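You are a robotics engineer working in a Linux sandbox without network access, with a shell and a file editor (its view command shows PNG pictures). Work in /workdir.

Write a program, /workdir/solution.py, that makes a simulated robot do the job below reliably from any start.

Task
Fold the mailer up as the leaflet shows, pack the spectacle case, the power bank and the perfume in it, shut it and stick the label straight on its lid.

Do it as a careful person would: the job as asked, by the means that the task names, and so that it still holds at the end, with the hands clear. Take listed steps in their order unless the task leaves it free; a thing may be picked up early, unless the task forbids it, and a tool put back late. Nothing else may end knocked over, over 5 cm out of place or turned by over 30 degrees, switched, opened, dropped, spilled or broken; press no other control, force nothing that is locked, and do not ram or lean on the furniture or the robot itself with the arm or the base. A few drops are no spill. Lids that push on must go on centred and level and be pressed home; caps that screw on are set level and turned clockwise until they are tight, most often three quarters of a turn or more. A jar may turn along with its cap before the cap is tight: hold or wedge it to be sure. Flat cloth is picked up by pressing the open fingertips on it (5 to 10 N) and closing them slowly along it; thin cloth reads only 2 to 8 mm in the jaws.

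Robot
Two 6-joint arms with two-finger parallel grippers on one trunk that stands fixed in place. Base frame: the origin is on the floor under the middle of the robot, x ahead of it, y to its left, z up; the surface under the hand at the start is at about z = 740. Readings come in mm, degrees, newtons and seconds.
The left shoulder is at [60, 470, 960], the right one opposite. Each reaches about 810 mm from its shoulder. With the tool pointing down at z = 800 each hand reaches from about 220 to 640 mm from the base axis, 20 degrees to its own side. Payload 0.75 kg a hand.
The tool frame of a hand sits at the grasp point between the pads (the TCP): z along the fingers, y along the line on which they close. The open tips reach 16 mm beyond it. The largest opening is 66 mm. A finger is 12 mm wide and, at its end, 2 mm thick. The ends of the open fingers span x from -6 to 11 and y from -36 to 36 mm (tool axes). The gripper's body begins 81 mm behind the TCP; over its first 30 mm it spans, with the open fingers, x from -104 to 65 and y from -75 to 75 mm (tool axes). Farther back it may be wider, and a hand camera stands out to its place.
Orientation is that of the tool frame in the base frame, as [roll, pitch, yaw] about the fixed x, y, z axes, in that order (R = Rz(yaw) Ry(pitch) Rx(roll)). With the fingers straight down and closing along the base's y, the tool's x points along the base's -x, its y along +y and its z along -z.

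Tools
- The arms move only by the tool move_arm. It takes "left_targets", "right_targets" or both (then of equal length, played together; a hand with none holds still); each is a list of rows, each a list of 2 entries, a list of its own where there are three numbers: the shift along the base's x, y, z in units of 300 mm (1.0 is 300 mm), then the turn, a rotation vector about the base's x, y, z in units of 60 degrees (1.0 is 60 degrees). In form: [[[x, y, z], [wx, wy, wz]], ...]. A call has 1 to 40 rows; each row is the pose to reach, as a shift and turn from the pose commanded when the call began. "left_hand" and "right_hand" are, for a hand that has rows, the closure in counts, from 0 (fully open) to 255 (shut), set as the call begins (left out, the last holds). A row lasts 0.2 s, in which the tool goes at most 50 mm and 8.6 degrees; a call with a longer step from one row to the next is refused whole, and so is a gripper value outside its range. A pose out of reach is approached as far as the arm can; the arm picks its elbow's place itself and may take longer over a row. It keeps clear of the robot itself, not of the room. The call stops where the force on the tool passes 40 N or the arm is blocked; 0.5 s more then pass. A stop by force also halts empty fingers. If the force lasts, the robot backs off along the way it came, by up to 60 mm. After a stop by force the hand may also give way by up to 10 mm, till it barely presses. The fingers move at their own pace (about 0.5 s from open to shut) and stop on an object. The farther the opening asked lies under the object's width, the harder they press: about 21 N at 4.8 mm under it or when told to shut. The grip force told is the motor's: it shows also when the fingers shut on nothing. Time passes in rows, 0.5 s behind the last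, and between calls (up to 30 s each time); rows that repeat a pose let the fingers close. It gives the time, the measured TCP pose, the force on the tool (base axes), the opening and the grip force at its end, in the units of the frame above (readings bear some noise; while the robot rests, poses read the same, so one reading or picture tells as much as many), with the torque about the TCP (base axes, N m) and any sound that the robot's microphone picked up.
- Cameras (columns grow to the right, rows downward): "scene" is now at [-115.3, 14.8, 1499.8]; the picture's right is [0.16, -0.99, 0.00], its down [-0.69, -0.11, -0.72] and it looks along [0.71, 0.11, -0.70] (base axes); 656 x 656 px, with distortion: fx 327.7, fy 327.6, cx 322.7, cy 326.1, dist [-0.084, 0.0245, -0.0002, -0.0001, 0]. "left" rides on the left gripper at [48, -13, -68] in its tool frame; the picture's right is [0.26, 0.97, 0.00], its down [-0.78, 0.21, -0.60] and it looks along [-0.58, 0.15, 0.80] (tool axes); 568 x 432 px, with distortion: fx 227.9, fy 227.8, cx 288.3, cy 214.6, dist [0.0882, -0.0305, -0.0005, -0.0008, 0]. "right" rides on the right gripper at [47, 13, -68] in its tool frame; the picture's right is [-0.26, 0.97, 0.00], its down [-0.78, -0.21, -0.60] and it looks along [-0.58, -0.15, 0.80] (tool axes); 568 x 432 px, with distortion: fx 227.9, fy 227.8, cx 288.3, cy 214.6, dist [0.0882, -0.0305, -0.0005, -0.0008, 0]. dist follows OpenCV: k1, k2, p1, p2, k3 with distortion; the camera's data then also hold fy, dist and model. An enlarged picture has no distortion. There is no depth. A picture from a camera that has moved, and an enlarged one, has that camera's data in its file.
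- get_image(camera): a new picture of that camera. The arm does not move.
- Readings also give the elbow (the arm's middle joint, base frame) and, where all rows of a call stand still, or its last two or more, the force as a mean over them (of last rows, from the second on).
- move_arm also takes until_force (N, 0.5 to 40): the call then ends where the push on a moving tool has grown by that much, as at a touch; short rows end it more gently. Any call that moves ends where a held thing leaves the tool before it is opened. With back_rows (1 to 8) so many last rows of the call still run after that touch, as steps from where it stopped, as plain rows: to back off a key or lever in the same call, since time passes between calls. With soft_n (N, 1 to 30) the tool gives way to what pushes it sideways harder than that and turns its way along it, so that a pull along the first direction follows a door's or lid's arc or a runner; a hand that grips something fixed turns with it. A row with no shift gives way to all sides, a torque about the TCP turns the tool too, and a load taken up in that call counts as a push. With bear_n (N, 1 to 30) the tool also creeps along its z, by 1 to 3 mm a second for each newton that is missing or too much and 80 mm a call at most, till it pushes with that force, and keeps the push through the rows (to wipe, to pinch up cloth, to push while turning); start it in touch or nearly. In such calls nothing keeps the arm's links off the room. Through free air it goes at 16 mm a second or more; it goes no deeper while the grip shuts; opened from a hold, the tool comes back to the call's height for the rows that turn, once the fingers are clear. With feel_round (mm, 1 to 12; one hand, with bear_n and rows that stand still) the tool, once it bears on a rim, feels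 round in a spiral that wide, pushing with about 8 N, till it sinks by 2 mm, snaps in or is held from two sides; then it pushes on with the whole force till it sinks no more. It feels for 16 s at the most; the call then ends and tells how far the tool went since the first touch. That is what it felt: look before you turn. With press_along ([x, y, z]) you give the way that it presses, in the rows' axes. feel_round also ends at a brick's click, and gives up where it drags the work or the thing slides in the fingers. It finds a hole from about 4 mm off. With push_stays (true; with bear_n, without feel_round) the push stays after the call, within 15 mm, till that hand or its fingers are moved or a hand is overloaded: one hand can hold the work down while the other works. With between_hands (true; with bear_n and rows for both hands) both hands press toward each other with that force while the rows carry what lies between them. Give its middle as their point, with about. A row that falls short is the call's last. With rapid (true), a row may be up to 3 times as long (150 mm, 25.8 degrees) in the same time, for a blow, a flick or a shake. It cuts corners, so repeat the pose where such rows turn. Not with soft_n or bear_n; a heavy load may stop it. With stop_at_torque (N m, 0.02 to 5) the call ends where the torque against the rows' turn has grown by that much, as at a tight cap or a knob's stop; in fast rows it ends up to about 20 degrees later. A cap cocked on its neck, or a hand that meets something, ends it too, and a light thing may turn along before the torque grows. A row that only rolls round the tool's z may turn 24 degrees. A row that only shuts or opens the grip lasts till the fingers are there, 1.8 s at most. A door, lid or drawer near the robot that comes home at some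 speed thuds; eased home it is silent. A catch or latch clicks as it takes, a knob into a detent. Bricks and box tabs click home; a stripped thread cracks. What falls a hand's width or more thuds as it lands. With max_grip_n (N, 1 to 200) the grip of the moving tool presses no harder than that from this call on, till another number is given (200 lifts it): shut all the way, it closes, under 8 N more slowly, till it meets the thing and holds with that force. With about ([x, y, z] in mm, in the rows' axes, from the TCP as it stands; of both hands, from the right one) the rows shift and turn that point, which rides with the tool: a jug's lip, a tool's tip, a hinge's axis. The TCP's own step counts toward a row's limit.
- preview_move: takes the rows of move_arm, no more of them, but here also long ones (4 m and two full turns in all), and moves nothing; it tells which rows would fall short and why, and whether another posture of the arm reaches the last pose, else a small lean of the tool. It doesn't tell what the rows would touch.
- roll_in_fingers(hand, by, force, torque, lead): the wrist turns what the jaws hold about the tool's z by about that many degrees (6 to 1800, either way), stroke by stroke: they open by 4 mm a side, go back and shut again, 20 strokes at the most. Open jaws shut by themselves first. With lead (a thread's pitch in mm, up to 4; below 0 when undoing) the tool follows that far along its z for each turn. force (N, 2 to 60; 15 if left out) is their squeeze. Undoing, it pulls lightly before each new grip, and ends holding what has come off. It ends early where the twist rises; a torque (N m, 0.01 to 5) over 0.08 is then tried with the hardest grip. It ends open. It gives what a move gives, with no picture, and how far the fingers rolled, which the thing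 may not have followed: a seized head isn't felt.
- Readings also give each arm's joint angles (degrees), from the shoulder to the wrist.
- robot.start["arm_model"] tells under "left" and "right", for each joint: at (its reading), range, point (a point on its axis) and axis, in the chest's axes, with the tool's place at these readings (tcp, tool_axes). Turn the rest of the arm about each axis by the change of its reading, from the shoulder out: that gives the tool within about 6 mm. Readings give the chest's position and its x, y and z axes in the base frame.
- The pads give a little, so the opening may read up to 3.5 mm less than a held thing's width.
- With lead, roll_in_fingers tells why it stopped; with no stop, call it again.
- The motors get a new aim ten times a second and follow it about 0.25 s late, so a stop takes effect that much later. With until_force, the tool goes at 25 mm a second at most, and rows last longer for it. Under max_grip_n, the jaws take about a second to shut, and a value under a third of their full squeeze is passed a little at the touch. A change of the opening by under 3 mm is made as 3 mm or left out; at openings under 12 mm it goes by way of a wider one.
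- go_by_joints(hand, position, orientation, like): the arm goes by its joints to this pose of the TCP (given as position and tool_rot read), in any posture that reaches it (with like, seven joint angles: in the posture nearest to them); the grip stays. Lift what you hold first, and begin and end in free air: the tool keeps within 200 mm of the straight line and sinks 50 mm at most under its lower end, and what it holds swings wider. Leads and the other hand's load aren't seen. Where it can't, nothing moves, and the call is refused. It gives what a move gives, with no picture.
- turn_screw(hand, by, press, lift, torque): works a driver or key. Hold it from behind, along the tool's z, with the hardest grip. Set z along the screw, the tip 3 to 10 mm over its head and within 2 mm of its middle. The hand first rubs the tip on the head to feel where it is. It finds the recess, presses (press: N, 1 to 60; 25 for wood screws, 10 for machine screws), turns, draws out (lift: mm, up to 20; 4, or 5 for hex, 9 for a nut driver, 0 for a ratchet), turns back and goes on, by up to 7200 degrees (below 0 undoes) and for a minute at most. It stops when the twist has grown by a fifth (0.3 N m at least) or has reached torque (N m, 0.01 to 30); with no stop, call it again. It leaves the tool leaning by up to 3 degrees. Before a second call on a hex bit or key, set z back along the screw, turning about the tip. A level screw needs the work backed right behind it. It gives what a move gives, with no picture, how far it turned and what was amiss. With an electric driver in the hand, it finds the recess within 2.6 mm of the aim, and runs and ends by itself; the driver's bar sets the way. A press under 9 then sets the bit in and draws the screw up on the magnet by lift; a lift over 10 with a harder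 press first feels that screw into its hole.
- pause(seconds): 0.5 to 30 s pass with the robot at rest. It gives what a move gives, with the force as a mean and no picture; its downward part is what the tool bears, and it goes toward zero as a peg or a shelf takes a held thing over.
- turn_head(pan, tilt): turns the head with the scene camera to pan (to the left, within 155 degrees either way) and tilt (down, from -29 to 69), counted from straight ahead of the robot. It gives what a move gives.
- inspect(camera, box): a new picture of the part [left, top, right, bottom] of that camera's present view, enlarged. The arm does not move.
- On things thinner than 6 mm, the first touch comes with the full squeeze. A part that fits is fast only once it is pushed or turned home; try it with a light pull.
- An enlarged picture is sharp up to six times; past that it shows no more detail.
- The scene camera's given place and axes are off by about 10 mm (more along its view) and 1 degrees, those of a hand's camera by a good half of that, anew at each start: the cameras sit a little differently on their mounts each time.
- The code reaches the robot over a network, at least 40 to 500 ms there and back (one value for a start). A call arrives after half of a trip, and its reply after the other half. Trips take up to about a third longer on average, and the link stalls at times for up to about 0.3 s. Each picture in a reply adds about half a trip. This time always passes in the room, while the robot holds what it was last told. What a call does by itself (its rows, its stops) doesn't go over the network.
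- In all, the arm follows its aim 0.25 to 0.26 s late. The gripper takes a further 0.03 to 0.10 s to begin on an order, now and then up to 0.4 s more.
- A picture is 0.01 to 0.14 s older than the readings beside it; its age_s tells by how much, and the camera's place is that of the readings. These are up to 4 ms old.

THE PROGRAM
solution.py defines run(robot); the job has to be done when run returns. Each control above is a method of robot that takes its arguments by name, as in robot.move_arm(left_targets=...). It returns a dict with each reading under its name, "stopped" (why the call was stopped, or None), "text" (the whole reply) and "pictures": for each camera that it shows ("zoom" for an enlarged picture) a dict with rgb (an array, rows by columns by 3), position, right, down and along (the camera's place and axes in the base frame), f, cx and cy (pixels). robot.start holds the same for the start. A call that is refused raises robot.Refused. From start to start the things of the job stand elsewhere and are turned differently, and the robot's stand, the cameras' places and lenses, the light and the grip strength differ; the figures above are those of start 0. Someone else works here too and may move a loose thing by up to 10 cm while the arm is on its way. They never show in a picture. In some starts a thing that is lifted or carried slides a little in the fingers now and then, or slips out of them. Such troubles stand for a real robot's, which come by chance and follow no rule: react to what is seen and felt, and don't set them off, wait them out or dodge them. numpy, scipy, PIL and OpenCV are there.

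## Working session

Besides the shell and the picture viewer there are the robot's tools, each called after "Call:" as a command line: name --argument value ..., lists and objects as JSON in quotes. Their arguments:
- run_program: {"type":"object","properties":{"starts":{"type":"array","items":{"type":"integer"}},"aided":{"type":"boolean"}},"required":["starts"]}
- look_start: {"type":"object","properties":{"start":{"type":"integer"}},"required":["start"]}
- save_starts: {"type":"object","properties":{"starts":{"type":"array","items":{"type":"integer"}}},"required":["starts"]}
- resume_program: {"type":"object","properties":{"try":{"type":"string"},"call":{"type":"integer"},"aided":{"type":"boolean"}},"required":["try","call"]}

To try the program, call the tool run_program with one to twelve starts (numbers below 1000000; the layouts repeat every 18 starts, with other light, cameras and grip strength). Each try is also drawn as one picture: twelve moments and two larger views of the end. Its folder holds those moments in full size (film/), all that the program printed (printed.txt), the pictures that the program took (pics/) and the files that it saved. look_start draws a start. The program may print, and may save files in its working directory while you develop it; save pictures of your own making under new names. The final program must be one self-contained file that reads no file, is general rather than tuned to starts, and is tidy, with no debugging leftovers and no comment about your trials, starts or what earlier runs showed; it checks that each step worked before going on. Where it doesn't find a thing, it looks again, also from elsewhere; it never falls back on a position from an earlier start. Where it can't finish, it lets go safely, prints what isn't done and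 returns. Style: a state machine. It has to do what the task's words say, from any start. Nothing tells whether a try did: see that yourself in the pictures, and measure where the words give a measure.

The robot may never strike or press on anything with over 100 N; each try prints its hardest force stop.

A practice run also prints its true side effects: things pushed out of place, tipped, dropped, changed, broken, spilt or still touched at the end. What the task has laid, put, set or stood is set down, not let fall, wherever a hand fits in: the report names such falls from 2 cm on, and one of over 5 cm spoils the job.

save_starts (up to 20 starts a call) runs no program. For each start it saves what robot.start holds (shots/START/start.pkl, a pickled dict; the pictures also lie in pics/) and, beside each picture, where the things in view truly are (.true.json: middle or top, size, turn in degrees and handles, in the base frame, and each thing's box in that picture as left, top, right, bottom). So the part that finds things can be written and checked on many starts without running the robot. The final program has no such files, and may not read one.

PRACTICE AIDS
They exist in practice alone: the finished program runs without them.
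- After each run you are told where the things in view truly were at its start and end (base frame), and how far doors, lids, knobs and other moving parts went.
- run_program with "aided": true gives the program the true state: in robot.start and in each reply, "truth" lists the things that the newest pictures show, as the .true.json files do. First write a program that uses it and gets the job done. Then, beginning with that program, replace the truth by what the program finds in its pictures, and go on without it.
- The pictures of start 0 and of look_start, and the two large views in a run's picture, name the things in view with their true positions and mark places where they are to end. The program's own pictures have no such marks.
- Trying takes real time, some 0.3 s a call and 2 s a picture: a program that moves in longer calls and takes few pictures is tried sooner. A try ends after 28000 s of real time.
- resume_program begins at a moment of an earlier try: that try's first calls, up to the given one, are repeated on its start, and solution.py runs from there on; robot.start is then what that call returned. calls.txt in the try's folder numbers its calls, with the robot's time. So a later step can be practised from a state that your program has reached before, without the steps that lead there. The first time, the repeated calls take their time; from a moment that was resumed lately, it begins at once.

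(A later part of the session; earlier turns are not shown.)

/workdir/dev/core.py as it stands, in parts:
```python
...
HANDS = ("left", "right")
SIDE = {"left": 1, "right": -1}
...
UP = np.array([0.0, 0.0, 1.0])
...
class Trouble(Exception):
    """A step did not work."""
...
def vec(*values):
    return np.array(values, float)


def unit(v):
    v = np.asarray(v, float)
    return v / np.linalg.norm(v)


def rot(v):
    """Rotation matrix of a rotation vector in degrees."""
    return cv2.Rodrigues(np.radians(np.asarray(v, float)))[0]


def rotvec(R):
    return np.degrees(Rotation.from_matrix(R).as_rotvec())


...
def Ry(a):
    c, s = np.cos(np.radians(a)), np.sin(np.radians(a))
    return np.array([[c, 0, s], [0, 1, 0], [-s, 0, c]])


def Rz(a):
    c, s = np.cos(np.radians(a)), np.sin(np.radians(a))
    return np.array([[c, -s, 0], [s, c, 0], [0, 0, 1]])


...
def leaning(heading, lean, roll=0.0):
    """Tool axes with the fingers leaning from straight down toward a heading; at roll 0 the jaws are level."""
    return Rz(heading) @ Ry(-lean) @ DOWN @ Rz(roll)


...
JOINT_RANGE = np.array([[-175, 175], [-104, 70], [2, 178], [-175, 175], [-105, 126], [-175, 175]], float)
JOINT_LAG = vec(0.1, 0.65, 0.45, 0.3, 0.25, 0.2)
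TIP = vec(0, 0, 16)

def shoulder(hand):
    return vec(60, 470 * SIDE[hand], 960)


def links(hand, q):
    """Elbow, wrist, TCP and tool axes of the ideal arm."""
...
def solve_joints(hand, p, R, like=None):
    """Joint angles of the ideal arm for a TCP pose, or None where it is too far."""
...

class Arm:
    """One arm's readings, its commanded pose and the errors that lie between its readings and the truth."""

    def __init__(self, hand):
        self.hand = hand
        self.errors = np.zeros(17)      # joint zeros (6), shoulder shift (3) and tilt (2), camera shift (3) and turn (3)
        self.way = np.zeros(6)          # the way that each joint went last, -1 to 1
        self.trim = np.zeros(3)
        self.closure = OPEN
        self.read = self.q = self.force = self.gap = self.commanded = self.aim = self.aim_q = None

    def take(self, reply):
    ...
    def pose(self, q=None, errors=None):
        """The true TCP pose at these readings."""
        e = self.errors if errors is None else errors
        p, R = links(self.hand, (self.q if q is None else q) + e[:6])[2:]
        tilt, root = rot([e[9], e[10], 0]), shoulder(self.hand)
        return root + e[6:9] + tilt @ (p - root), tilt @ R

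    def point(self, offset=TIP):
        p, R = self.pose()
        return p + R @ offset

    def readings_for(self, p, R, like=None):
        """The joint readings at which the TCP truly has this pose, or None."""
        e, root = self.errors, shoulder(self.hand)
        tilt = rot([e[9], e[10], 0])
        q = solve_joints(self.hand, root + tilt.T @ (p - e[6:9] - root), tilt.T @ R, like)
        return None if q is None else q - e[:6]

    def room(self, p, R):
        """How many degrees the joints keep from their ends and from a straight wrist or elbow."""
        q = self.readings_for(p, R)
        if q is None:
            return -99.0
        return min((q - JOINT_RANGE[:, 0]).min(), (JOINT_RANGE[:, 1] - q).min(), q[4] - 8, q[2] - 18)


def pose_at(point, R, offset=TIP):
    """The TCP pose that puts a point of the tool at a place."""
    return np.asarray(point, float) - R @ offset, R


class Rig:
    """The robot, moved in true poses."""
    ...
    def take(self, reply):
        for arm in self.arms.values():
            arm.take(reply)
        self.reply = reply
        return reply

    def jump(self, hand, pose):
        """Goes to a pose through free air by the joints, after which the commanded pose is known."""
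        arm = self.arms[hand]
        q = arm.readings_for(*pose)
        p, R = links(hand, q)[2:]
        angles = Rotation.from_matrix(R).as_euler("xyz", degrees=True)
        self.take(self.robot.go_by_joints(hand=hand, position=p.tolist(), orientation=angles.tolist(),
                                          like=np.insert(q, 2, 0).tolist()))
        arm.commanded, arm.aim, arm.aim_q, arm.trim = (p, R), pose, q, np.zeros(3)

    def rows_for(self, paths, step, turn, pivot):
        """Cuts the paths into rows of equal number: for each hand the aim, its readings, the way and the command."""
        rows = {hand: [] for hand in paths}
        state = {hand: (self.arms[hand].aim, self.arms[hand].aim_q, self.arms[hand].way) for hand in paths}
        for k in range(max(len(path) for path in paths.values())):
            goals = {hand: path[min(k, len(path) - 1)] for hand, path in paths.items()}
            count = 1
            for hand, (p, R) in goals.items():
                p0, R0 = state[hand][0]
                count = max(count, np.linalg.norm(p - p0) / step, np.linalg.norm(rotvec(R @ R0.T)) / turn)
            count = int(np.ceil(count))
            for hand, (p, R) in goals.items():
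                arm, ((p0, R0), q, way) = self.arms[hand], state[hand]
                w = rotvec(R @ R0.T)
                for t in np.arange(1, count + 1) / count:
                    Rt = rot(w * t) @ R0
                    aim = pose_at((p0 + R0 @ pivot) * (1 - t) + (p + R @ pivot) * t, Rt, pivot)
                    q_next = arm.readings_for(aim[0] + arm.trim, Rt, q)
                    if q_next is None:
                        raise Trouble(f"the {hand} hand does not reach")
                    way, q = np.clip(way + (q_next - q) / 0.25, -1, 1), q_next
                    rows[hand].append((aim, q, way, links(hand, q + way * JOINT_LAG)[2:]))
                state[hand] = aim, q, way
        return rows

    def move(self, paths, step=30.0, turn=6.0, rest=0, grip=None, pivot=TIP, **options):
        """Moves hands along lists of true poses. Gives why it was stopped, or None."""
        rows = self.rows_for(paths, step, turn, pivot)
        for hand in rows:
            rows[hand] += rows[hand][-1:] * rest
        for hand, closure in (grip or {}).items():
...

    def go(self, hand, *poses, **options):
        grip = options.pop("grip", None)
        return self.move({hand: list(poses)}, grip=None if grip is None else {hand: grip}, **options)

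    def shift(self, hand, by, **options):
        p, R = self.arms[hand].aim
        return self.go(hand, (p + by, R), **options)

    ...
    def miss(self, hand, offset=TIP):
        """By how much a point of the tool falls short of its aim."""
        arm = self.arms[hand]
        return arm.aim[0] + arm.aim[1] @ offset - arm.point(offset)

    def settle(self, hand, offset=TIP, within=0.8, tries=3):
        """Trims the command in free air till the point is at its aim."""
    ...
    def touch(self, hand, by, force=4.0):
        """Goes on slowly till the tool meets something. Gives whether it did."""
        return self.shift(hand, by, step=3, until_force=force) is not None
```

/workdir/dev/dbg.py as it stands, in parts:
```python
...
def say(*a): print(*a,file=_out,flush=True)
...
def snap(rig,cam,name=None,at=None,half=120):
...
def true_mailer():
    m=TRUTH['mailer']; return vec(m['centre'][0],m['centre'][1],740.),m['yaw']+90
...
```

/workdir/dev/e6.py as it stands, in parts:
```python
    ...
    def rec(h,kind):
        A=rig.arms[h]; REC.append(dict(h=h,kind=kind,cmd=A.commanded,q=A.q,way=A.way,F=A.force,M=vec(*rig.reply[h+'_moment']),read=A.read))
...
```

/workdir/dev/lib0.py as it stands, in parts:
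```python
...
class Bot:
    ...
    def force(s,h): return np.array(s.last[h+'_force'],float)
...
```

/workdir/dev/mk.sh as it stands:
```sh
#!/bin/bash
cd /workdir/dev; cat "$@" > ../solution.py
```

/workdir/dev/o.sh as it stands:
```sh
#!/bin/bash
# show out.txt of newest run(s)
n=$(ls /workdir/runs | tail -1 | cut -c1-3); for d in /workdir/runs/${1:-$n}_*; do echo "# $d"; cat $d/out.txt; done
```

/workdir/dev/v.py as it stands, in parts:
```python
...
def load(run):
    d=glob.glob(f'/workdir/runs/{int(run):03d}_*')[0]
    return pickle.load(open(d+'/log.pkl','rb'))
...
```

Call:
run_program --starts '[8,11]' --aided true

```text
start 8: the program ran to its end; ended at 320 s after 137 calls; force stops 5, the hardest at 49 N; side effects: none; picture: runs/011_start8/film.png
truly, at the start (base frame, mm): mailer middle [331.0, 29.0, 741.0], turned -85.0 degrees; spectacle case middle [365.0, 404.0, 753.0], turned -94.0 degrees; mailer inside top [335.0, 29.0, 743.0], turned -85.0 degrees; power bank middle [522.0, 293.0, 750.0], turned -154.0 degrees; perfume middle [411.0, 292.0, 753.0], turned -17.0 degrees; label middle [397.0, -391.0, 815.0], turned -86.0 degrees; mailer left inner wall middle [315.0, 227.0, 741.0], turned to 0.0 degrees (shut 90.0, open 0.0); mailer right front ear middle [251.0, -99.0, 741.0], turned to -0.0 degrees (shut 90.0, open 0.0); mailer right outer wall middle [341.0, -101.0, 741.0], turned to -0.0 degrees (shut 90.0, open 0.0); mailer left wall top middle [318.0, 193.0, 741.0], turned to 0.0 degrees (shut 90.0, open 0.0); mailer front wall middle [241.0, 21.0, 741.0], turned to 0.0 degrees (shut 90.0, open 0.0); mailer left back ear middle [410.0, 156.0, 741.0], turned to 0.0 degrees (shut 90.0, open 0.0); mailer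 right wall top middle [343.0, -136.0, 741.0], turned to 0.0 degrees (shut 90.0, open 0.0); mailer left lid wing middle [501.0, 153.0, 741.0], turned to 0.0 degrees (shut 90.0, open 0.0); mailer right inner wall middle [346.0, -170.0, 741.0], turned to 0.0 degrees (shut 90.0, open 0.0); mailer left outer wall middle [320.0, 158.0, 741.0], turned to -0.0 degrees (shut 90.0, open 0.0)
truly, at the end (base frame, mm): mailer middle [386.0, 154.0, 742.0], turned -81.0 degrees; spectacle case middle [360.0, 455.0, 753.0], turned -81.0 degrees; mailer inside top [390.0, 154.0, 743.0], turned -81.0 degrees; power bank middle [511.0, 335.0, 750.0], turned -141.0 degrees; perfume middle [433.0, 356.0, 753.0], turned -71.0 degrees; label middle [397.0, -391.0, 815.0], turned -86.0 degrees; label feeder middle [447.0, -388.0, 777.0], turned -86.0 degrees; mailer left inner wall middle [354.0, 350.0, 742.0], turned to 0.1 degrees (shut 90.0, open 0.0); mailer left wall top middle [360.0, 316.0, 742.0], turned to -0.0 degrees (shut 90.0, open 0.0); mailer left outer wall middle [365.0, 282.0, 742.0], turned to 0.0 degrees (shut 90.0, open 0.0); mailer left front ear middle [279.0, 259.0, 742.0], turned to 0.0 degrees (shut 90.0, open 0.0); mailer left back ear middle [455.0, 288.0, 742.0], turned to 0.1 degrees (shut 90.0, open 0.0); mailer front wall middle [297.0, 139.0, 742.0], turned to -0.0 degrees (shut 90.0, open 0.0); mailer left lid wing middle [546.0, 291.0, 742.0], turned to 0.0 degrees (shut 90.0, open 0.0); mailer back wall middle [475.0, 168.0, 741.0], turned to -0.0 degrees (shut 90.0, open 0.0); facecloth middle [353.0, 734.0, 761.0], its own corners [[367.0, 730.0, 742.0], [345.0, 637.0, 743.0], [307.0, 608.0, 744.0], [319.0, 866.0, 743.0]], 29% lying open
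truly, parts that move: mailer left inner wall turns from 90 (shut) to 0 (open) degrees: 0 at the start, 0 to 0.2 on the way, 0.1 at the end; mailer right front ear turns from 90 (shut) to 0 (open) degrees: -0 at the start, -0.1 to -0 on the way, -0 at the end; mailer right outer wall turns from 90 (shut) to 0 (open) degrees: -0 at the start, -0 to -0 on the way, 0 at the end; mailer left wall top turns from 90 (shut) to 0 (open) degrees: 0 at the start, -0.2 to 0 on the way, -0 at the end; mailer front wall turns from 90 (shut) to 0 (open) degrees: 0 at the start, 0 to 0 on the way, -0 at the end; mailer left back ear turns from 90 (shut) to 0 (open) degrees: 0 at the start, 0 to 0.1 on the way, 0.1 at the end; mailer right wall top turns from 90 (shut) to 0 (open) degrees: 0 at the start, 0 to 0 on the way, 0 at the end; mailer left lid wing turns from 90 (shut) to 0 (open) degrees: 0 at the start, 0 to 0.1 on the way, 0 at the end

start 11: the program ran to its end; ended at 283 s after 138 calls; force stops 0; side effects: none; picture: runs/011_start11/film.png
truly, at the start (base frame, mm): mailer middle [349.0, 44.0, 741.0], turned -104.0 degrees; spectacle case middle [306.0, 334.0, 753.0], turned -75.0 degrees; mailer inside top [353.0, 43.0, 743.0], turned -104.0 degrees; power bank middle [323.0, 476.0, 750.0], turned -71.0 degrees; perfume middle [502.0, 343.0, 753.0], turned 135.0 degrees; label middle [390.0, -415.0, 815.0], turned -93.0 degrees; mailer left inner wall middle [398.0, 237.0, 741.0], turned to 0.0 degrees (shut 90.0, open 0.0); mailer right front ear middle [232.0, -51.0, 741.0], turned to -0.0 degrees (shut 90.0, open 0.0); mailer left wall top middle [390.0, 204.0, 741.0], turned to 0.0 degrees (shut 90.0, open 0.0); mailer right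 outer wall middle [317.0, -82.0, 741.0], turned to -0.0 degrees (shut 90.0, open 0.0); mailer left front ear middle [293.0, 183.0, 741.0], turned to -0.0 degrees (shut 90.0, open 0.0); mailer right wall top middle [308.0, -116.0, 741.0], turned to 0.0 degrees (shut 90.0, open 0.0); mailer front wall middle [261.0, 66.0, 741.0], turned to 0.0 degrees (shut 90.0, open 0.0); mailer left outer wall middle [381.0, 170.0, 741.0], turned to -0.0 degrees (shut 90.0, open 0.0); mailer right inner wall middle [300.0, -149.0, 741.0], turned to 0.0 degrees (shut 90.0, open 0.0); mailer right back ear middle [405.0, -96.0, 741.0], turned to 0.0 degrees (shut 90.0, open 0.0)
truly, at the end (base frame, mm): mailer middle [363.0, 32.0, 742.0], turned -103.0 degrees; spectacle case middle [306.0, 334.0, 753.0], turned -75.0 degrees; mailer inside top [367.0, 31.0, 743.0], turned -103.0 degrees; power bank middle [323.0, 476.0, 750.0], turned -71.0 degrees; perfume middle [502.0, 343.0, 753.0], turned 135.0 degrees; label middle [390.0, -415.0, 815.0], turned -93.0 degrees; label feeder middle [440.0, -418.0, 777.0], turned -93.0 degrees; mailer left inner wall middle [409.0, 226.0, 742.0], turned to -0.0 degrees (shut 90.0, open 0.0); mailer left front ear middle [304.0, 171.0, 742.0], turned to 0.0 degrees (shut 90.0, open 0.0); mailer left wall top middle [401.0, 192.0, 742.0], turned to 0.5 degrees (shut 90.0, open 0.0); mailer left outer wall middle [393.0, 158.0, 742.0], turned to 0.0 degrees (shut 90.0, open 0.0); facecloth middle [353.0, 684.0, 761.0], its own corners [[367.0, 680.0, 742.0], [345.0, 587.0, 743.0], [307.0, 558.0, 744.0], [319.0, 815.0, 743.0]], 29% lying open; mailer right inner wall middle [317.0, -162.0, 742.0], turned to 0.0 degrees (shut 90.0, open 0.0); mailer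 right wall top middle [325.0, -128.0, 742.0], turned to 0.0 degrees (shut 90.0, open 0.0); mailer left back ear middle [478.0, 129.0, 742.0], turned to 0.1 degrees (shut 90.0, open 0.0); basket middle [555.0, 635.0, 756.0], turned -90.0 degrees
truly, parts that move: mailer left inner wall turns from 90 (shut) to 0 (open) degrees: 0 at the start, 0 to 0 on the way, -0 at the end; mailer right front ear turns from 90 (shut) to 0 (open) degrees: -0 at the start, -0 to -0 on the way, 0 at the end; mailer left wall top turns from 90 (shut) to 0 (open) degrees: 0 at the start, 0 to 0.5 on the way, 0.5 at the end; mailer right outer wall turns from 90 (shut) to 0 (open) degrees: -0 at the start, -0 to -0 on the way, -0 at the end; mailer left front ear turns from 90 (shut) to 0 (open) degrees: -0 at the start, -0 to -0 on the way, 0 at the end; mailer right wall top turns from 90 (shut) to 0 (open) degrees: 0 at the start, 0 to 0 on the way, 0 at the end; mailer front wall turns from 90 (shut) to 0 (open) degrees: 0 at the start, 0 to 0 on the way, 0 at the end; mailer left outer wall turns from 90 (shut) to 0 (open) degrees: -0 at the start, -0.1 to -0 on the way, 0 at the end
```

```bash
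cd /workdir; dev/o.sh; cat > dev/t9.py <<'EOF'
import pickle,glob,sys
exec(open('core.py').read())
np.set_printoptions(precision=2,suppress=True,linewidth=200)
def jacobian(h,q):
    el,wr,p,R=links(h,q); s=-SIDE[h]; R1=Rz(s*q[0])
    ax=np.array([s*UP,R1[:,1],R1[:,1],s*unit(wr-el),(R1@Ry(q[1]+q[2])@Rz(s*q[3]))[:,1],s*R[:,2]])
    org=np.array([shoulder(h),shoulder(h),el,wr,wr,wr])
    ms=[(0.8,org[0]+(el-org[0])*0.7,1),(0.75,el+(wr-el)*0.55,2),(0.75,wr+R@[-8,0,95],5)]
    g=np.array([sum(m*9.81*np.cross((c-org[i])/1000,[0,0,-1])@ax[i] for m,c,k in ms if k>=i) for i in range(6)])
    return np.cross(ax,(p-org)/1000),ax,g
for d in sorted(glob.glob(f'../runs/{sys.argv[1]}_*')):
  REC=pickle.load(open(d+'/rec.pkl','rb'))
  for h in HANDS:
    R=[r for r in REC if r['h']==h]
    for r in R:
        r['e']=solve_joints(h,*r['cmd'],like=r['q'])-r['q']; J,ax,r['g']=jacobian(h,r['q']); r['tau']=J@r['F']+ax@r['M']
    F=[r for r in R if r['kind']=='free']
    def fit(x):
        E=np.array([solve_joints(h,r['cmd'][0]+x[:3],r['cmd'][1]@rot(x[3:]),like=r['q'])-r['q'] for r in F]); out=[];co=[]
        for i in range(6):
            A=np.array([[r['way'][i],r['g'][i]] for r in F]); c=np.linalg.lstsq(A,E[:,i],rcond=None)[0]; co.append(c); out.append(A@c-E[:,i])
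        return np.array(out),np.array(co)
    print(d,h,'jump miss',R[0]['cmd'][0]-R[0]['read'][0],R[0]['e'],R[0]['g'])
    for x in (np.zeros(6),least_squares(lambda x:fit(x)[0].ravel(),np.zeros(6)).x):
        o,co=fit(x); print('  off',x,'lag',co[:,0],'sag',co[:,1],'res',o.std(1))
    # contact: differences within each sequence
    E=[];T=[]
    for k in range(4):
        C=[r for r in R if r['kind']==f'c{k}']; e=np.array([r['e'] for r in C]); t=np.array([r['tau'] for r in C]); E.append(e-e.mean(0)); T.append(t-t.mean(0))
    E=np.vstack(E);T=np.vstack(T); c=-(E*T).sum(0)/(T*T).sum(0)
    print('  deg/Nm',c,'res',(E+c*T).std(0),'tau sd',T.std(0))
EOF
cd dev; python3 t9.py 011
```

```text
# /workdir/runs/011_start11
# /workdir/runs/011_start8
../runs/011_start11 left jump miss [-0.8  1.5  3.1] [-0.3  -0.94  0.19  0.03 -0.2  -0.3 ] [ 0.    2.57  3.44  0.02  0.04 -0.  ]
  off [0. 0. 0. 0. 0. 0.] lag [0.11 0.71 0.44 0.23 0.23 0.29] sag [ 0.   -0.13 -0.18 -0.72 -0.28  0.32] res [0.09 0.18 0.25 0.2  0.21 0.24]
  off [-0.92  0.64 -0.53 -0.05  0.09  0.01] lag [0.11 0.71 0.4  0.2  0.17 0.24] sag [ 0.   -0.14 -0.09 -0.73 -0.74 -5.76] res [0.09 0.17 0.21 0.17 0.2  0.19]
  deg/Nm [ 0.65  0.2   0.29  0.54  0.28 -1.74] res [0.32 0.35 0.19 0.32 0.26 0.32] tau sd [0.55 3.13 2.29 0.47 1.11 0.04]
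../runs/011_start11 right jump miss [-0.1 -1.7  3.8] [-0.27 -0.94  0.06 -0.12 -0.23 -0.06] [ 0.    2.56  3.44  0.02  0.04 -0.  ]
  off [0. 0. 0. 0. 0. 0.] lag [ -0.73   2.92  -2.33   1.14   0.35 -25.91] sag [    0.      -1.34     3.24    76.75   151.26 -1906.81] res [10.98 16.89 35.42 32.67 32.86 57.24]
  off [ -6.51  -6.55 -10.25  12.57  -3.56   6.06] lag [  0.26   2.49  -2.01  -0.08  -0.28 -26.74] sag [    0.      -1.11     2.95    53.87   129.44 -1532.55] res [ 8.71 14.4  31.06 33.62 27.71 53.59]
  deg/Nm [ 0.22 -0.24 -1.09 -2.44  0.57 12.13] res [0.24 1.87 3.79 2.45 1.69 3.73] tau sd [0.64 0.48 1.09 0.13 1.11 0.02]
../runs/011_start8 left jump miss [-2.   0.2  3.9] [ 0.19 -1.    0.1  -0.13  0.11  0.  ] [ 0.    2.57  3.44  0.01  0.05 -0.  ]
  off [0. 0. 0. 0. 0. 0.] lag [0.08 0.7  0.37 0.13 0.16 0.21] sag [ 0.   -0.15 -0.12 -0.66 -0.9  -1.65] res [0.14 0.17 0.18 0.15 0.19 0.19]
  off [-0.4   0.16 -0.29  0.05  0.05  0.06] lag [0.09 0.7  0.36 0.12 0.11 0.22] sag [ 0.   -0.16 -0.08 -1.01 -1.34 -7.96] res [0.15 0.17 0.18 0.13 0.17 0.17]
  deg/Nm [0.8  0.23 0.26 0.44 0.23 0.96] res [0.29 0.29 0.15 0.54 0.25 0.55] tau sd [0.47 3.11 2.38 0.3  0.9  0.04]
../runs/011_start8 right jump miss [-0.6 -0.7  3.4] [-0.14 -0.86  0.07  0.04 -0.16 -0.04] [ 0.    2.56  3.44  0.02  0.04 -0.  ]
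  off [0. 0. 0. 0. 0. 0.] lag [  1.69   1.55   3.51 -15.72  15.36 -18.78] sag [    0.       3.65   -10.8    -14.73     5.04 -1896.18] res [11.01 20.7  21.11 33.52 29.03 53.73]
  off [ -6.96  -9.82  -6.16  -4.49 -17.61   2.3 ] lag [  4.13  -0.61   1.26 -10.22   6.88 -13.49] sag [    0.       3.23    -6.78   -70.24   -38.47 -1950.74] res [ 9.61 15.99 13.72 26.54 22.11 54.55]
  deg/Nm [0.75 0.21 0.27 0.17 0.27 0.92] res [0.25 0.41 0.26 0.46 0.48 0.53] tau sd [0.52 3.5  1.76 0.27 1.22 0.03]
```

```bash
cd /workdir/dev; cat > t10.py <<'EOF'
import pickle,glob,sys
exec(open('core.py').read())
np.set_printoptions(precision=1,suppress=True,linewidth=200)
REC=pickle.load(open('../runs/011_start11/rec.pkl','rb'))
for r in [r for r in REC if r['h']=='right'][:16]:
    qc=solve_joints('right',*r['cmd'],like=r['q'])
    print(r['kind'],r['cmd'][0],r['cmd'][0]-r['read'][0],qc,qc-r['q'])
EOF
python3 t10.py
```

```text
jump [ 300. -400. 1030.] [-0.1 -1.7  3.8] [ 16.3 -20.3 116.5   0.   83.8  16.3] [-0.3 -0.9  0.1 -0.1 -0.2 -0.1]
free [363.2 -18.4 903.1] [2.  3.6 9.5] [59.  34.3 70.4 -8.5 65.5 94.9] [ 0.1 -0.4 -1.  -0.2  0.3  0.3]
free [410.4 -88.  952. ] [ 2.8  3.7 22.4] [ 48.5  28.4  70.3  -2.7  73.6 116.2] [ 0.1 -1.8 -1.2 -0.1  0.3  0.3]
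free [321.   50.4 918.8] [0.6 0.8 6.4] [ 66.8  26.1  90.6 -24.9  24.8  69.3] [-0.1 -0.7  0.1  0.4 -0.5 -0.6]
free [ 389.9 -210.8  847.1] [ 0.3 -0.8  2.5] [ 38.1  23.  100.6   0.1  57.1 144.5] [-0.1 -0.4  0.2 -0.1 -0.   0.4]
free [313.1 -60.2 861.5] [2.6 5.2 7.4] [50.4 25.1 97.6 26.9 47.3 72.4] [-0.  -0.2 -1.   0.5  0.4 -0.4]
free [ 435.3 -135.9  850.6] [5.  2.5 7.2] [ 33.   35.4  81.3  25.2  63.7 -50.4] [-0.1 -0.3 -0.9  0.1  0.1 -0.2]
free [436.2 -28.8 812.9] [3.3 5.1 9.5] [ 52.4  45.8  68.2 -10.4  52.3 148.4] [ 0.1 -0.4 -0.9 -0.1  0.1  0.1]
free [282.5 -47.4 897.7] [ 1.1  2.7 12.4] [ 73.4  14.7 116.9 -71.9  29.1 143.8] [-0.1 -1.4 -0.1 -0.5 -0.2 -0.1]
free [ 293.  -100.   874.4] [  7.9 -37.3  -6.7] [ 72.8  14.5 123.6 -77.2  35.6 -85.6] [  -0.7   -1.5    4.3   -0.5    4.5 -262. ]
free [313.8 -77.5 869.8] [ 28.6 -21.7 -15.1] [  44.9   29.2   90.8 -146.8  -64.7  163. ] [-22.2  16.3 -33.9 -38.8 -78.9 -12.8]
free [312.   28.7 854.8] [ 26.8 -17.8 -19.9] [63.2 42.6 64.4  0.1 65.9 53.2] [-20.4  -6.7  -0.9  58.7 -10.9 -82.5]
free [363.6 -15.1 921.4] [ 28.3 -21.9 -18.8] [58.7 26.9 81.4 -8.7 50.5 80.7] [-19.3 -23.8  29.2  50.3 -44.2 -68.2]
free [ 278.9 -134.5  836.9] [  6.2 -53.5 -43.6] [  50.    20.7  108.3 -162.2  -51.6  151.1] [-25.8   6.3 -22.6 -51.3 -87.9 -24.1]
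free [ 327.7 -116.   843.3] [  6.4 -53.7 -48.5] [52.1 26.2 96.1  2.3 56.6 72.6] [-20.1 -36.5  58.5  48.4 -63.9 -72.1]
free [380.1  -2.3 936.1] [  5.2 -55.3 -34.7] [  46.9   46.1   45.6 -154.6  -87.6  148. ] [-15.1  22.5 -48.7 -79.  -97.5  18.8]
```

```bash
cd /workdir/dev; python3 - <<'EOF'
s=open('core.py').read()
s=s.replace("JOINT_LAG = vec(0.1, 0.65, 0.45, 0.3, 0.25, 0.2)\n","""JOINT_LAG = vec(0.1, 0.7, 0.4, 0.2, 0.2, 0.22)       # degrees by which a moving joint trails its command
JOINT_GIVE = vec(0.8, 0.215, 0.27, 0.5, 0.27, 1.0)   # degrees by which it gives for each N m
""")
s=s.replace('''class Arm:
''','''def joint_loads(hand, q, push):
    """Torques (N m) about the joints from the arm's weight, and those that make the fingertips exert a force."""
    elbow, wrist, p, R = links(hand, q)
    s, root = -SIDE[hand], shoulder(hand)
    base = Rz(s * q[0])
    axis = np.array([s * UP, base[:, 1], base[:, 1], s * unit(wrist - elbow),
                     (base @ Ry(q[1] + q[2]) @ Rz(s * q[3]))[:, 1], s * R[:, 2]])
    origin = np.array([root, root, elbow, wrist, wrist, wrist])
    masses = ((0.8, root + 0.7 * (elbow - root), 2), (0.75, elbow + 0.55 * (wrist - elbow), 3),
              (0.75, wrist + R @ vec(-8, 0, 95), 6))
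    weight = sum(-9.81e-3 * kg * np.cross(axis, at - origin)[:, 2] * (np.arange(6) < joints) for kg, at, joints in masses)
    return weight, np.cross(axis, p + R @ TIP - origin) @ push / 1000


class Arm:
''')
s=s.replace("""        self.trim = np.zeros(3)
        self.closure""","""        self.sag = vec(0, 0.17, 0.17, 0.7, 0.6, 0)      # degrees by which a joint sinks for each N m of weight
        self.trim = np.zeros(3)
        self.push = np.zeros(3)         # the force that the fingertips are told to exert
        self.closure""")
s=s.replace('''    def room(self, p, R):''','''    def command_for(self, q, way, push):
        """The pose to command so that the joints come to these readings."""
        weight, load = joint_loads(self.hand, q, push)
        return links(self.hand, q + way * JOINT_LAG - weight * self.sag + load * JOINT_GIVE)[2:]

    def learn_sag(self):
        """After a move through free air, learns from where the shoulder and the elbow came to rest."""
        weight = joint_loads(self.hand, self.q, np.zeros(3))[0]
        for joint in (1, 2):
            if abs(self.way[joint]) == 1 and weight[joint] > 2:
                self.sag[joint] += 0.3 * np.clip((self.q - self.aim_q)[joint] / weight[joint], -0.2, 0.2)

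    def room(self, p, R):''')
a=s.index("    def jump(self"); b=s.index("    def go(self")
s=s[:a]+'''    def jump(self, hand, pose):
        """Goes to a pose through free air by the joints, after which the commanded pose is known."""
        arm = self.arms[hand]
        q = arm.readings_for(*pose)
        p, R = arm.command_for(q, np.zeros(6), np.zeros(3))
        angles = Rotation.from_matrix(R).as_euler("xyz", degrees=True)
        self.take(self.robot.go_by_joints(hand=hand, position=p.tolist(), orientation=angles.tolist(),
                                          like=np.insert(q, 2, 0).tolist()))
        arm.commanded, arm.aim, arm.aim_q = (p, R), pose, q
        arm.trim, arm.push, arm.way = np.zeros(3), np.zeros(3), np.zeros(6)

    def rows_for(self, paths, pushes, step, turn, pivot):
        """Cuts the paths into rows of equal number: for each hand the aim, its readings, way and push, and the command."""
        rows = {hand: [] for hand in paths}
        state = {hand: (arm.aim, arm.aim_q, arm.way, arm.push) for hand, arm in self.arms.items()}
        for k in range(max(len(path) for path in paths.values())):
            goals = {hand: path[min(k, len(path) - 1)] for hand, path in paths.items()}
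            count = 1
            for hand, (p, R) in goals.items():
                (p0, R0), _, _, push = state[hand]
                count = max(count, np.linalg.norm(p - p0) / step, np.linalg.norm(rotvec(R @ R0.T)) / turn,
                            np.linalg.norm(pushes[hand] - push) / 3)
            count = int(np.ceil(count))
            for hand, (p, R) in goals.items():
                arm, ((p0, R0), q, way, push0) = self.arms[hand], state[hand]
                w = rotvec(R @ R0.T)
                for t in np.arange(1, count + 1) / count:
                    Rt, push = rot(w * t) @ R0, push0 + (pushes[hand] - push0) * t
                    aim = pose_at((p0 + R0 @ pivot) * (1 - t) + (p + R @ pivot) * t, Rt, pivot)
                    q_next = arm.readings_for(aim[0] + arm.trim, Rt, q)
                    if q_next is None or np.abs(q_next - q).max() > 60 or \\
                            (q_next < JOINT_RANGE[:, 0] + 2).any() or (q_next > JOINT_RANGE[:, 1] - 2).any():
                        raise Trouble(f"the {hand} hand does not reach")
                    way, q = np.clip(way + (q_next - q) / 0.25, -1, 1), q_next
                    rows[hand].append((aim, q, way, push, arm.command_for(q, way, push)))
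                state[hand] = aim, q, way, push
        return rows

    def move(self, paths, step=30.0, turn=6.0, rest=0, grip=None, push=None, pivot=TIP, **options):
        """Moves hands along lists of true poses. Gives why it was stopped, or None."""
        pushes = {hand: (push or {}).get(hand, np.zeros(3)) for hand in paths}
        rows = self.rows_for(paths, pushes, step, turn, pivot)
        for hand in rows:
            rows[hand] += rows[hand][-1:] * rest
        for hand, closure in (grip or {}).items():
            self.arms[hand].closure = int(closure)
        while any(rows.values()):
            count = min(len(next(iter(rows.values()))), 40 if turn <= 4 else 24)
            call = dict(options)
            for hand in rows:
                p0, R0 = self.arms[hand].commanded
                call[hand + "_targets"] = [[((p - p0) / 300).tolist(), (rotvec(R @ R0.T) / 60).tolist()]
                                           for *_, (p, R) in rows[hand][:count]]
                call[hand + "_hand"] = self.arms[hand].closure
            stopped = self.take(self.robot.move_arm(**call))["stopped"]
            for hand in rows:
                arm, done = self.arms[hand], rows[hand][:count]
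                if stopped:
                    self.halted(arm, done, "row's line" in stopped)
                else:
                    arm.aim, arm.aim_q, arm.way, arm.push, arm.commanded = done[-1]
                rows[hand] = rows[hand][count:]
            if stopped:
                return stopped
        return None

    @staticmethod
    def halted(arm, rows, on_line):
        """Takes over the commanded pose that a stopped call has left, and aims at where the tool is."""
        commanded = arm.read
        if on_line:
            line = [arm.commanded] + [row[-1] for row in rows]
            spots = [(a[0] + (b[0] - a[0]) * t, b[1]) for a, b in zip(line, line[1:]) for t in np.linspace(0, 1, 11)]
            commanded = min(spots, key=lambda spot: np.linalg.norm(spot[0] - arm.read[0]))
        arm.commanded, arm.aim, arm.aim_q = commanded, arm.pose(), arm.q
        arm.way, arm.trim, arm.push = np.zeros(6), np.zeros(3), np.zeros(3)

    def by_joints(self, hand, pose):
        """Poses on the way to a pose on which all joints turn evenly."""
        arm = self.arms[hand]
        q = arm.readings_for(*pose)
        if q is None:
            raise Trouble(f"the {hand} hand does not reach")
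        count = int(np.abs(q - arm.aim_q).max() / 12) + 1
        return [arm.pose(arm.aim_q + (q - arm.aim_q) * t) for t in np.arange(1, count + 1) / count]

'''+s[b:]
s=s.replace('''        grip = options.pop("grip", None)
        return self.move({hand: list(poses)}, grip=None if grip is None else {hand: grip}, **options)''','''        for name in ("grip", "push"):
            if name in options:
                options[name] = {hand: options[name]}
        return self.move({hand: list(poses)}, **options)''')
open('core.py','w').write(s)
EOF
cat > e5.py <<'EOF'
@guarded
def run(robot):
    rig=Rig(robot); c,a=true_mailer()
    M=lambda X,Y,Z: c+Rz(a)@vec(X,Y,Z); D=lambda X,Y,Z: Rz(a)@vec(X,Y,Z)
    rig.take(robot.turn_head(pan=5,tilt=56)); snap(rig,'scene')
    RL=leaning(a-90,35,-90); RR=leaning(a+90,40,90); off=vec(0,34,16)
    L=rig.arms['left']
    for h in HANDS: rig.jump(h,rig.arms[h].pose())
    for Z in (150,120,90,50,25):
        rig.move({'left':[pose_at(M(0,240,Z),RL,off)],'right':[pose_at(M(0,-30,Z),RR)]},grip={'right':255}); 
        for h in HANDS: rig.arms[h].learn_sag()
        say(rig.miss('left'),rig.miss('right'))
    rig.settle('left',off); say(rig.miss('left',off))
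    def st(tag):
        snap(rig,'scene',tag,M(0,150,40),150); say(rig.reply['t'],tag,Rz(-a)@(L.point(off)-c),Rz(-a)@rig.miss('left',off),Rz(-a)@L.force,angles(rig,'low lwt liw'),TRUTH['mailer']['centre'][:2])
    rig.touch('right',-40*UP); rig.shift('right',0*UP,push=-12*UP); say(rig.arms['right'].force,rig.miss('right'))
    rig.touch('left',-40*UP); st('touch'); z0=L.point(off)[2]-740
    def go(Y,Z,F=0,step=3):
        rig.go('left',pose_at(M(0,Y,Z+z0),RL,off),step=step,push=D(0,-F,0)); st((Y,Z))
    go(240,0);go(234,0,2);go(228,0,3);go(224,0,5);go(224,2,5);go(224,5,5);go(223,10,5);go(221,20,5);go(240,20)
    go(235,0.5);go(220,0.5,2);go(218,10,2);go(205,30,step=6);go(185,50,step=6);go(165,70,step=6);go(150,90,step=6);go(230,90,step=20);go(260,20,step=20)
    if TRUTH['mailer left inner wall']['now']<3: return
    RL=leaning(a-90,38,-90);off[1]=0
    rig.go('left',pose_at(M(0,240,10),RL),grip=255)
    for Y,Z in [(150,10),(125,25),(200,25),(105,45),(200,45),(80,45),(200,45),(100,45),(60,35),(100,60),(200,60)]: go(Y,Z,0,8)
    for i in range(2):
        rig.take(robot.pause(seconds=15)); st('wait')
EOF
./mk.sh core.py dbg.py e5.py
```

```text
(no output)
```

Call:
run_program --starts '[8]' --aided true

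```text
start 8: the program ran to its end; ended at 63 s after 52 calls; force stops 0; side effects: lp box is still touched; picture: runs/012_start8/film.png
truly, at the start (base frame, mm): mailer middle [331.0, 29.0, 741.0], turned -85.0 degrees; spectacle case middle [365.0, 404.0, 753.0], turned -94.0 degrees; mailer inside top [335.0, 29.0, 743.0], turned -85.0 degrees; power bank middle [522.0, 293.0, 750.0], turned -154.0 degrees; perfume middle [411.0, 292.0, 753.0], turned -17.0 degrees; label middle [397.0, -391.0, 815.0], turned -86.0 degrees; mailer left inner wall middle [315.0, 227.0, 741.0], turned to 0.0 degrees (shut 90.0, open 0.0); mailer right front ear middle [251.0, -99.0, 741.0], turned to -0.0 degrees (shut 90.0, open 0.0); mailer right outer wall middle [341.0, -101.0, 741.0], turned to -0.0 degrees (shut 90.0, open 0.0); mailer left wall top middle [318.0, 193.0, 741.0], turned to 0.0 degrees (shut 90.0, open 0.0); mailer front wall middle [241.0, 21.0, 741.0], turned to 0.0 degrees (shut 90.0, open 0.0); mailer left back ear middle [410.0, 156.0, 741.0], turned to 0.0 degrees (shut 90.0, open 0.0); mailer right wall top middle [343.0, -136.0, 741.0], turned to 0.0 degrees (shut 90.0, open 0.0); mailer left lid wing middle [501.0, 153.0, 741.0], turned to 0.0 degrees (shut 90.0, open 0.0); mailer right inner wall middle [346.0, -170.0, 741.0], turned to 0.0 degrees (shut 90.0, open 0.0); mailer left outer wall middle [320.0, 158.0, 741.0], turned to -0.0 degrees (shut 90.0, open 0.0)
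truly, at the end (base frame, mm): mailer middle [331.0, 24.0, 742.0], turned -85.0 degrees; spectacle case middle [365.0, 404.0, 753.0], turned -94.0 degrees; mailer inside top [335.0, 24.0, 743.0], turned -85.0 degrees; power bank middle [522.0, 293.0, 750.0], turned -154.0 degrees; perfume middle [411.0, 292.0, 753.0], turned -17.0 degrees; label middle [397.0, -391.0, 815.0], turned -86.0 degrees; mailer left inner wall middle [314.0, 222.0, 742.0], turned to -0.0 degrees (shut 90.0, open 0.0); mailer front wall middle [241.0, 16.0, 742.0], turned to 0.0 degrees (shut 90.0, open 0.0); mailer right outer wall middle [342.0, -106.0, 742.0], turned to 0.0 degrees (shut 90.0, open 0.0); mailer left wall top middle [317.0, 188.0, 742.0], turned to -0.0 degrees (shut 90.0, open 0.0); mailer back wall middle [421.0, 31.0, 742.0], turned to -0.0 degrees (shut 90.0, open 0.0); mailer right front ear middle [252.0, -104.0, 742.0], turned to 0.0 degrees (shut 90.0, open 0.0); mailer right wall top middle [345.0, -140.0, 742.0], turned to -0.0 degrees (shut 90.0, open 0.0); mailer left outer wall middle [320.0, 153.0, 742.0], turned to 0.0 degrees (shut 90.0, open 0.0); mailer left back ear middle [410.0, 152.0, 742.0], turned to 0.0 degrees (shut 90.0, open 0.0); mailer right inner wall middle [348.0, -175.0, 742.0], turned to -0.0 degrees (shut 90.0, open 0.0)
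truly, parts that move: mailer left inner wall turns from 90 (shut) to 0 (open) degrees: 0 at the start, 0 to 0 on the way, -0 at the end; mailer right front ear turns from 90 (shut) to 0 (open) degrees: -0 at the start, -0 to -0 on the way, 0 at the end; mailer right outer wall turns from 90 (shut) to 0 (open) degrees: -0 at the start, -0 to -0 on the way, 0 at the end; mailer left wall top turns from 90 (shut) to 0 (open) degrees: 0 at the start, 0 to 0 on the way, -0 at the end; mailer front wall turns from 90 (shut) to 0 (open) degrees: 0 at the start, 0 to 0 on the way, 0 at the end; mailer left back ear turns from 90 (shut) to 0 (open) degrees: 0 at the start, 0 to 0 on the way, 0 at the end; mailer right wall top turns from 90 (shut) to 0 (open) degrees: 0 at the start, 0 to 0 on the way, -0 at the end; mailer left lid wing turns from 90 (shut) to 0 (open) degrees: 0 at the start, 0 to 0 on the way, 0 at the end
```

```bash
cd /workdir; dev/o.sh
```

```text
# /workdir/runs/012_start8
[-0.9 -1.7 -3. ] [-1.   0.7 -2.1]
[-0.1 -1.7 -0.4] [-1.1 -1.4 -2.7]
[ 1.8 -2.1 -0.4] [ 0.  -0.2 -1. ]
[ 1.9 -1.7  1.6] [-0.1 -0.  -1.7]
[ 1.2 -1.3  0.7] [1.  0.8 0.2]
[-2.1  1.1 -0.5]
[3.6 3.8 3.3] [2.2 3.6 0.2]
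22.1 touch [  2.  237.4  -0.6] [0. 0. 0.] [-0.6  0.7  5.3] liw=-0 low=0 lwt=-0 [330.0, 28.0]
24.0 (240, 0) [ -0.3 239.8   1.9] [ 0.3  0.2 -2.5] [ 1.1 -0.6 -3.1] liw=-0 low=0 lwt=-0 [330.0, 28.0]
26.0 (234, 0) [  2.5 231.2   4.2] [-2.5  2.8 -4.8] [ 0.3 -0.3  1.2] liw=-0 low=0 lwt=-0 [330.0, 28.0]
28.1 (228, 0) [  1.3 224.6   3.3] [-1.3  3.4 -3.8] [-0.7  2.1  2. ] liw=-0 low=0 lwt=-0 [330.0, 28.0]
29.9 (224, 0) [  0.3 218.6   3.4] [-0.3  5.4 -4. ] [-1.9  1.1  2.4] liw=-0 low=0 lwt=-0 [330.0, 28.0]
31.5 (224, 2) [  1.  218.2   5.9] [-1.   5.8 -4.5] [ 1.   0.3 -3.2] liw=-0 low=-0 lwt=-0 [330.0, 28.0]
33.2 (224, 5) [  1.6 217.7  10.2] [-1.6  6.3 -5.8] [ 1.1 -1.4 -3.3] liw=-0 low=-0 lwt=0 [330.0, 28.0]
35.1 (223, 10) [  1.3 217.8  14.4] [-1.3  5.2 -4.9] [ 1.  -0.2 -3.7] liw=-0 low=-0 lwt=0 [330.0, 28.0]
37.4 (221, 20) [  1.  216.4  24.1] [-1.   4.6 -4.7] [ 1.7  0.9 -2.9] liw=0 low=-0 lwt=0 [330.0, 28.0]
40.3 (240, 20) [  0.2 240.3  23.4] [-0.2 -0.3 -4. ] [ 2.2 -2.1 -4. ] liw=0 low=-0 lwt=0 [330.0, 28.0]
43.2 (235, 0.5) [  2.4 235.3   3.1] [-2.4 -0.3 -3.2] [-1.2  1.1  3.3] liw=0 low=-0 lwt=0 [330.0, 28.0]
45.9 (220, 0.5) [  1.9 220.8   2.4] [-1.9 -0.8 -2.5] [-0.4  3.3  1.9] liw=-0 low=-0 lwt=0 [331.0, 24.0]
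48.1 (218, 10) [  1.9 214.8  13.5] [-1.9  3.2 -4.1] [ 0.  -0.8 -1.8] liw=-0 low=0 lwt=-0 [331.0, 24.0]
50.4 (205, 30) [  3.1 205.4  32.7] [-3.1 -0.4 -3.3] [-0.3  0.9 -3.3] liw=-0 low=0 lwt=-0 [331.0, 24.0]
52.8 (185, 50) [  1.7 185.3  52.6] [-1.7 -0.3 -3.2] [ 0.8 -0.3 -2.6] liw=-0 low=0 lwt=-0 [331.0, 24.0]
55.3 (165, 70) [  2.9 165.3  72.1] [-2.9 -0.3 -2.7] [-0.4 -0.5 -1.7] liw=-0 low=0 lwt=-0 [331.0, 24.0]
57.8 (150, 90) [  2.7 150.3  92.6] [-2.7 -0.3 -3.2] [ 0.5 -1.  -2.4] liw=-0 low=0 lwt=-0 [331.0, 24.0]
60.2 (230, 90) [ -0.4 228.6  93.6] [ 0.4  1.4 -4.2] [ 2.2 -2.4 -2.1] liw=-0 low=0 lwt=-0 [331.0, 24.0]
62.5 (260, 20) [ -0.5 260.1  21.6] [ 0.5 -0.1 -2.2] [ 1.1 -0.6  1.1] liw=-0 low=0 lwt=-0 [331.0, 24.0]
```

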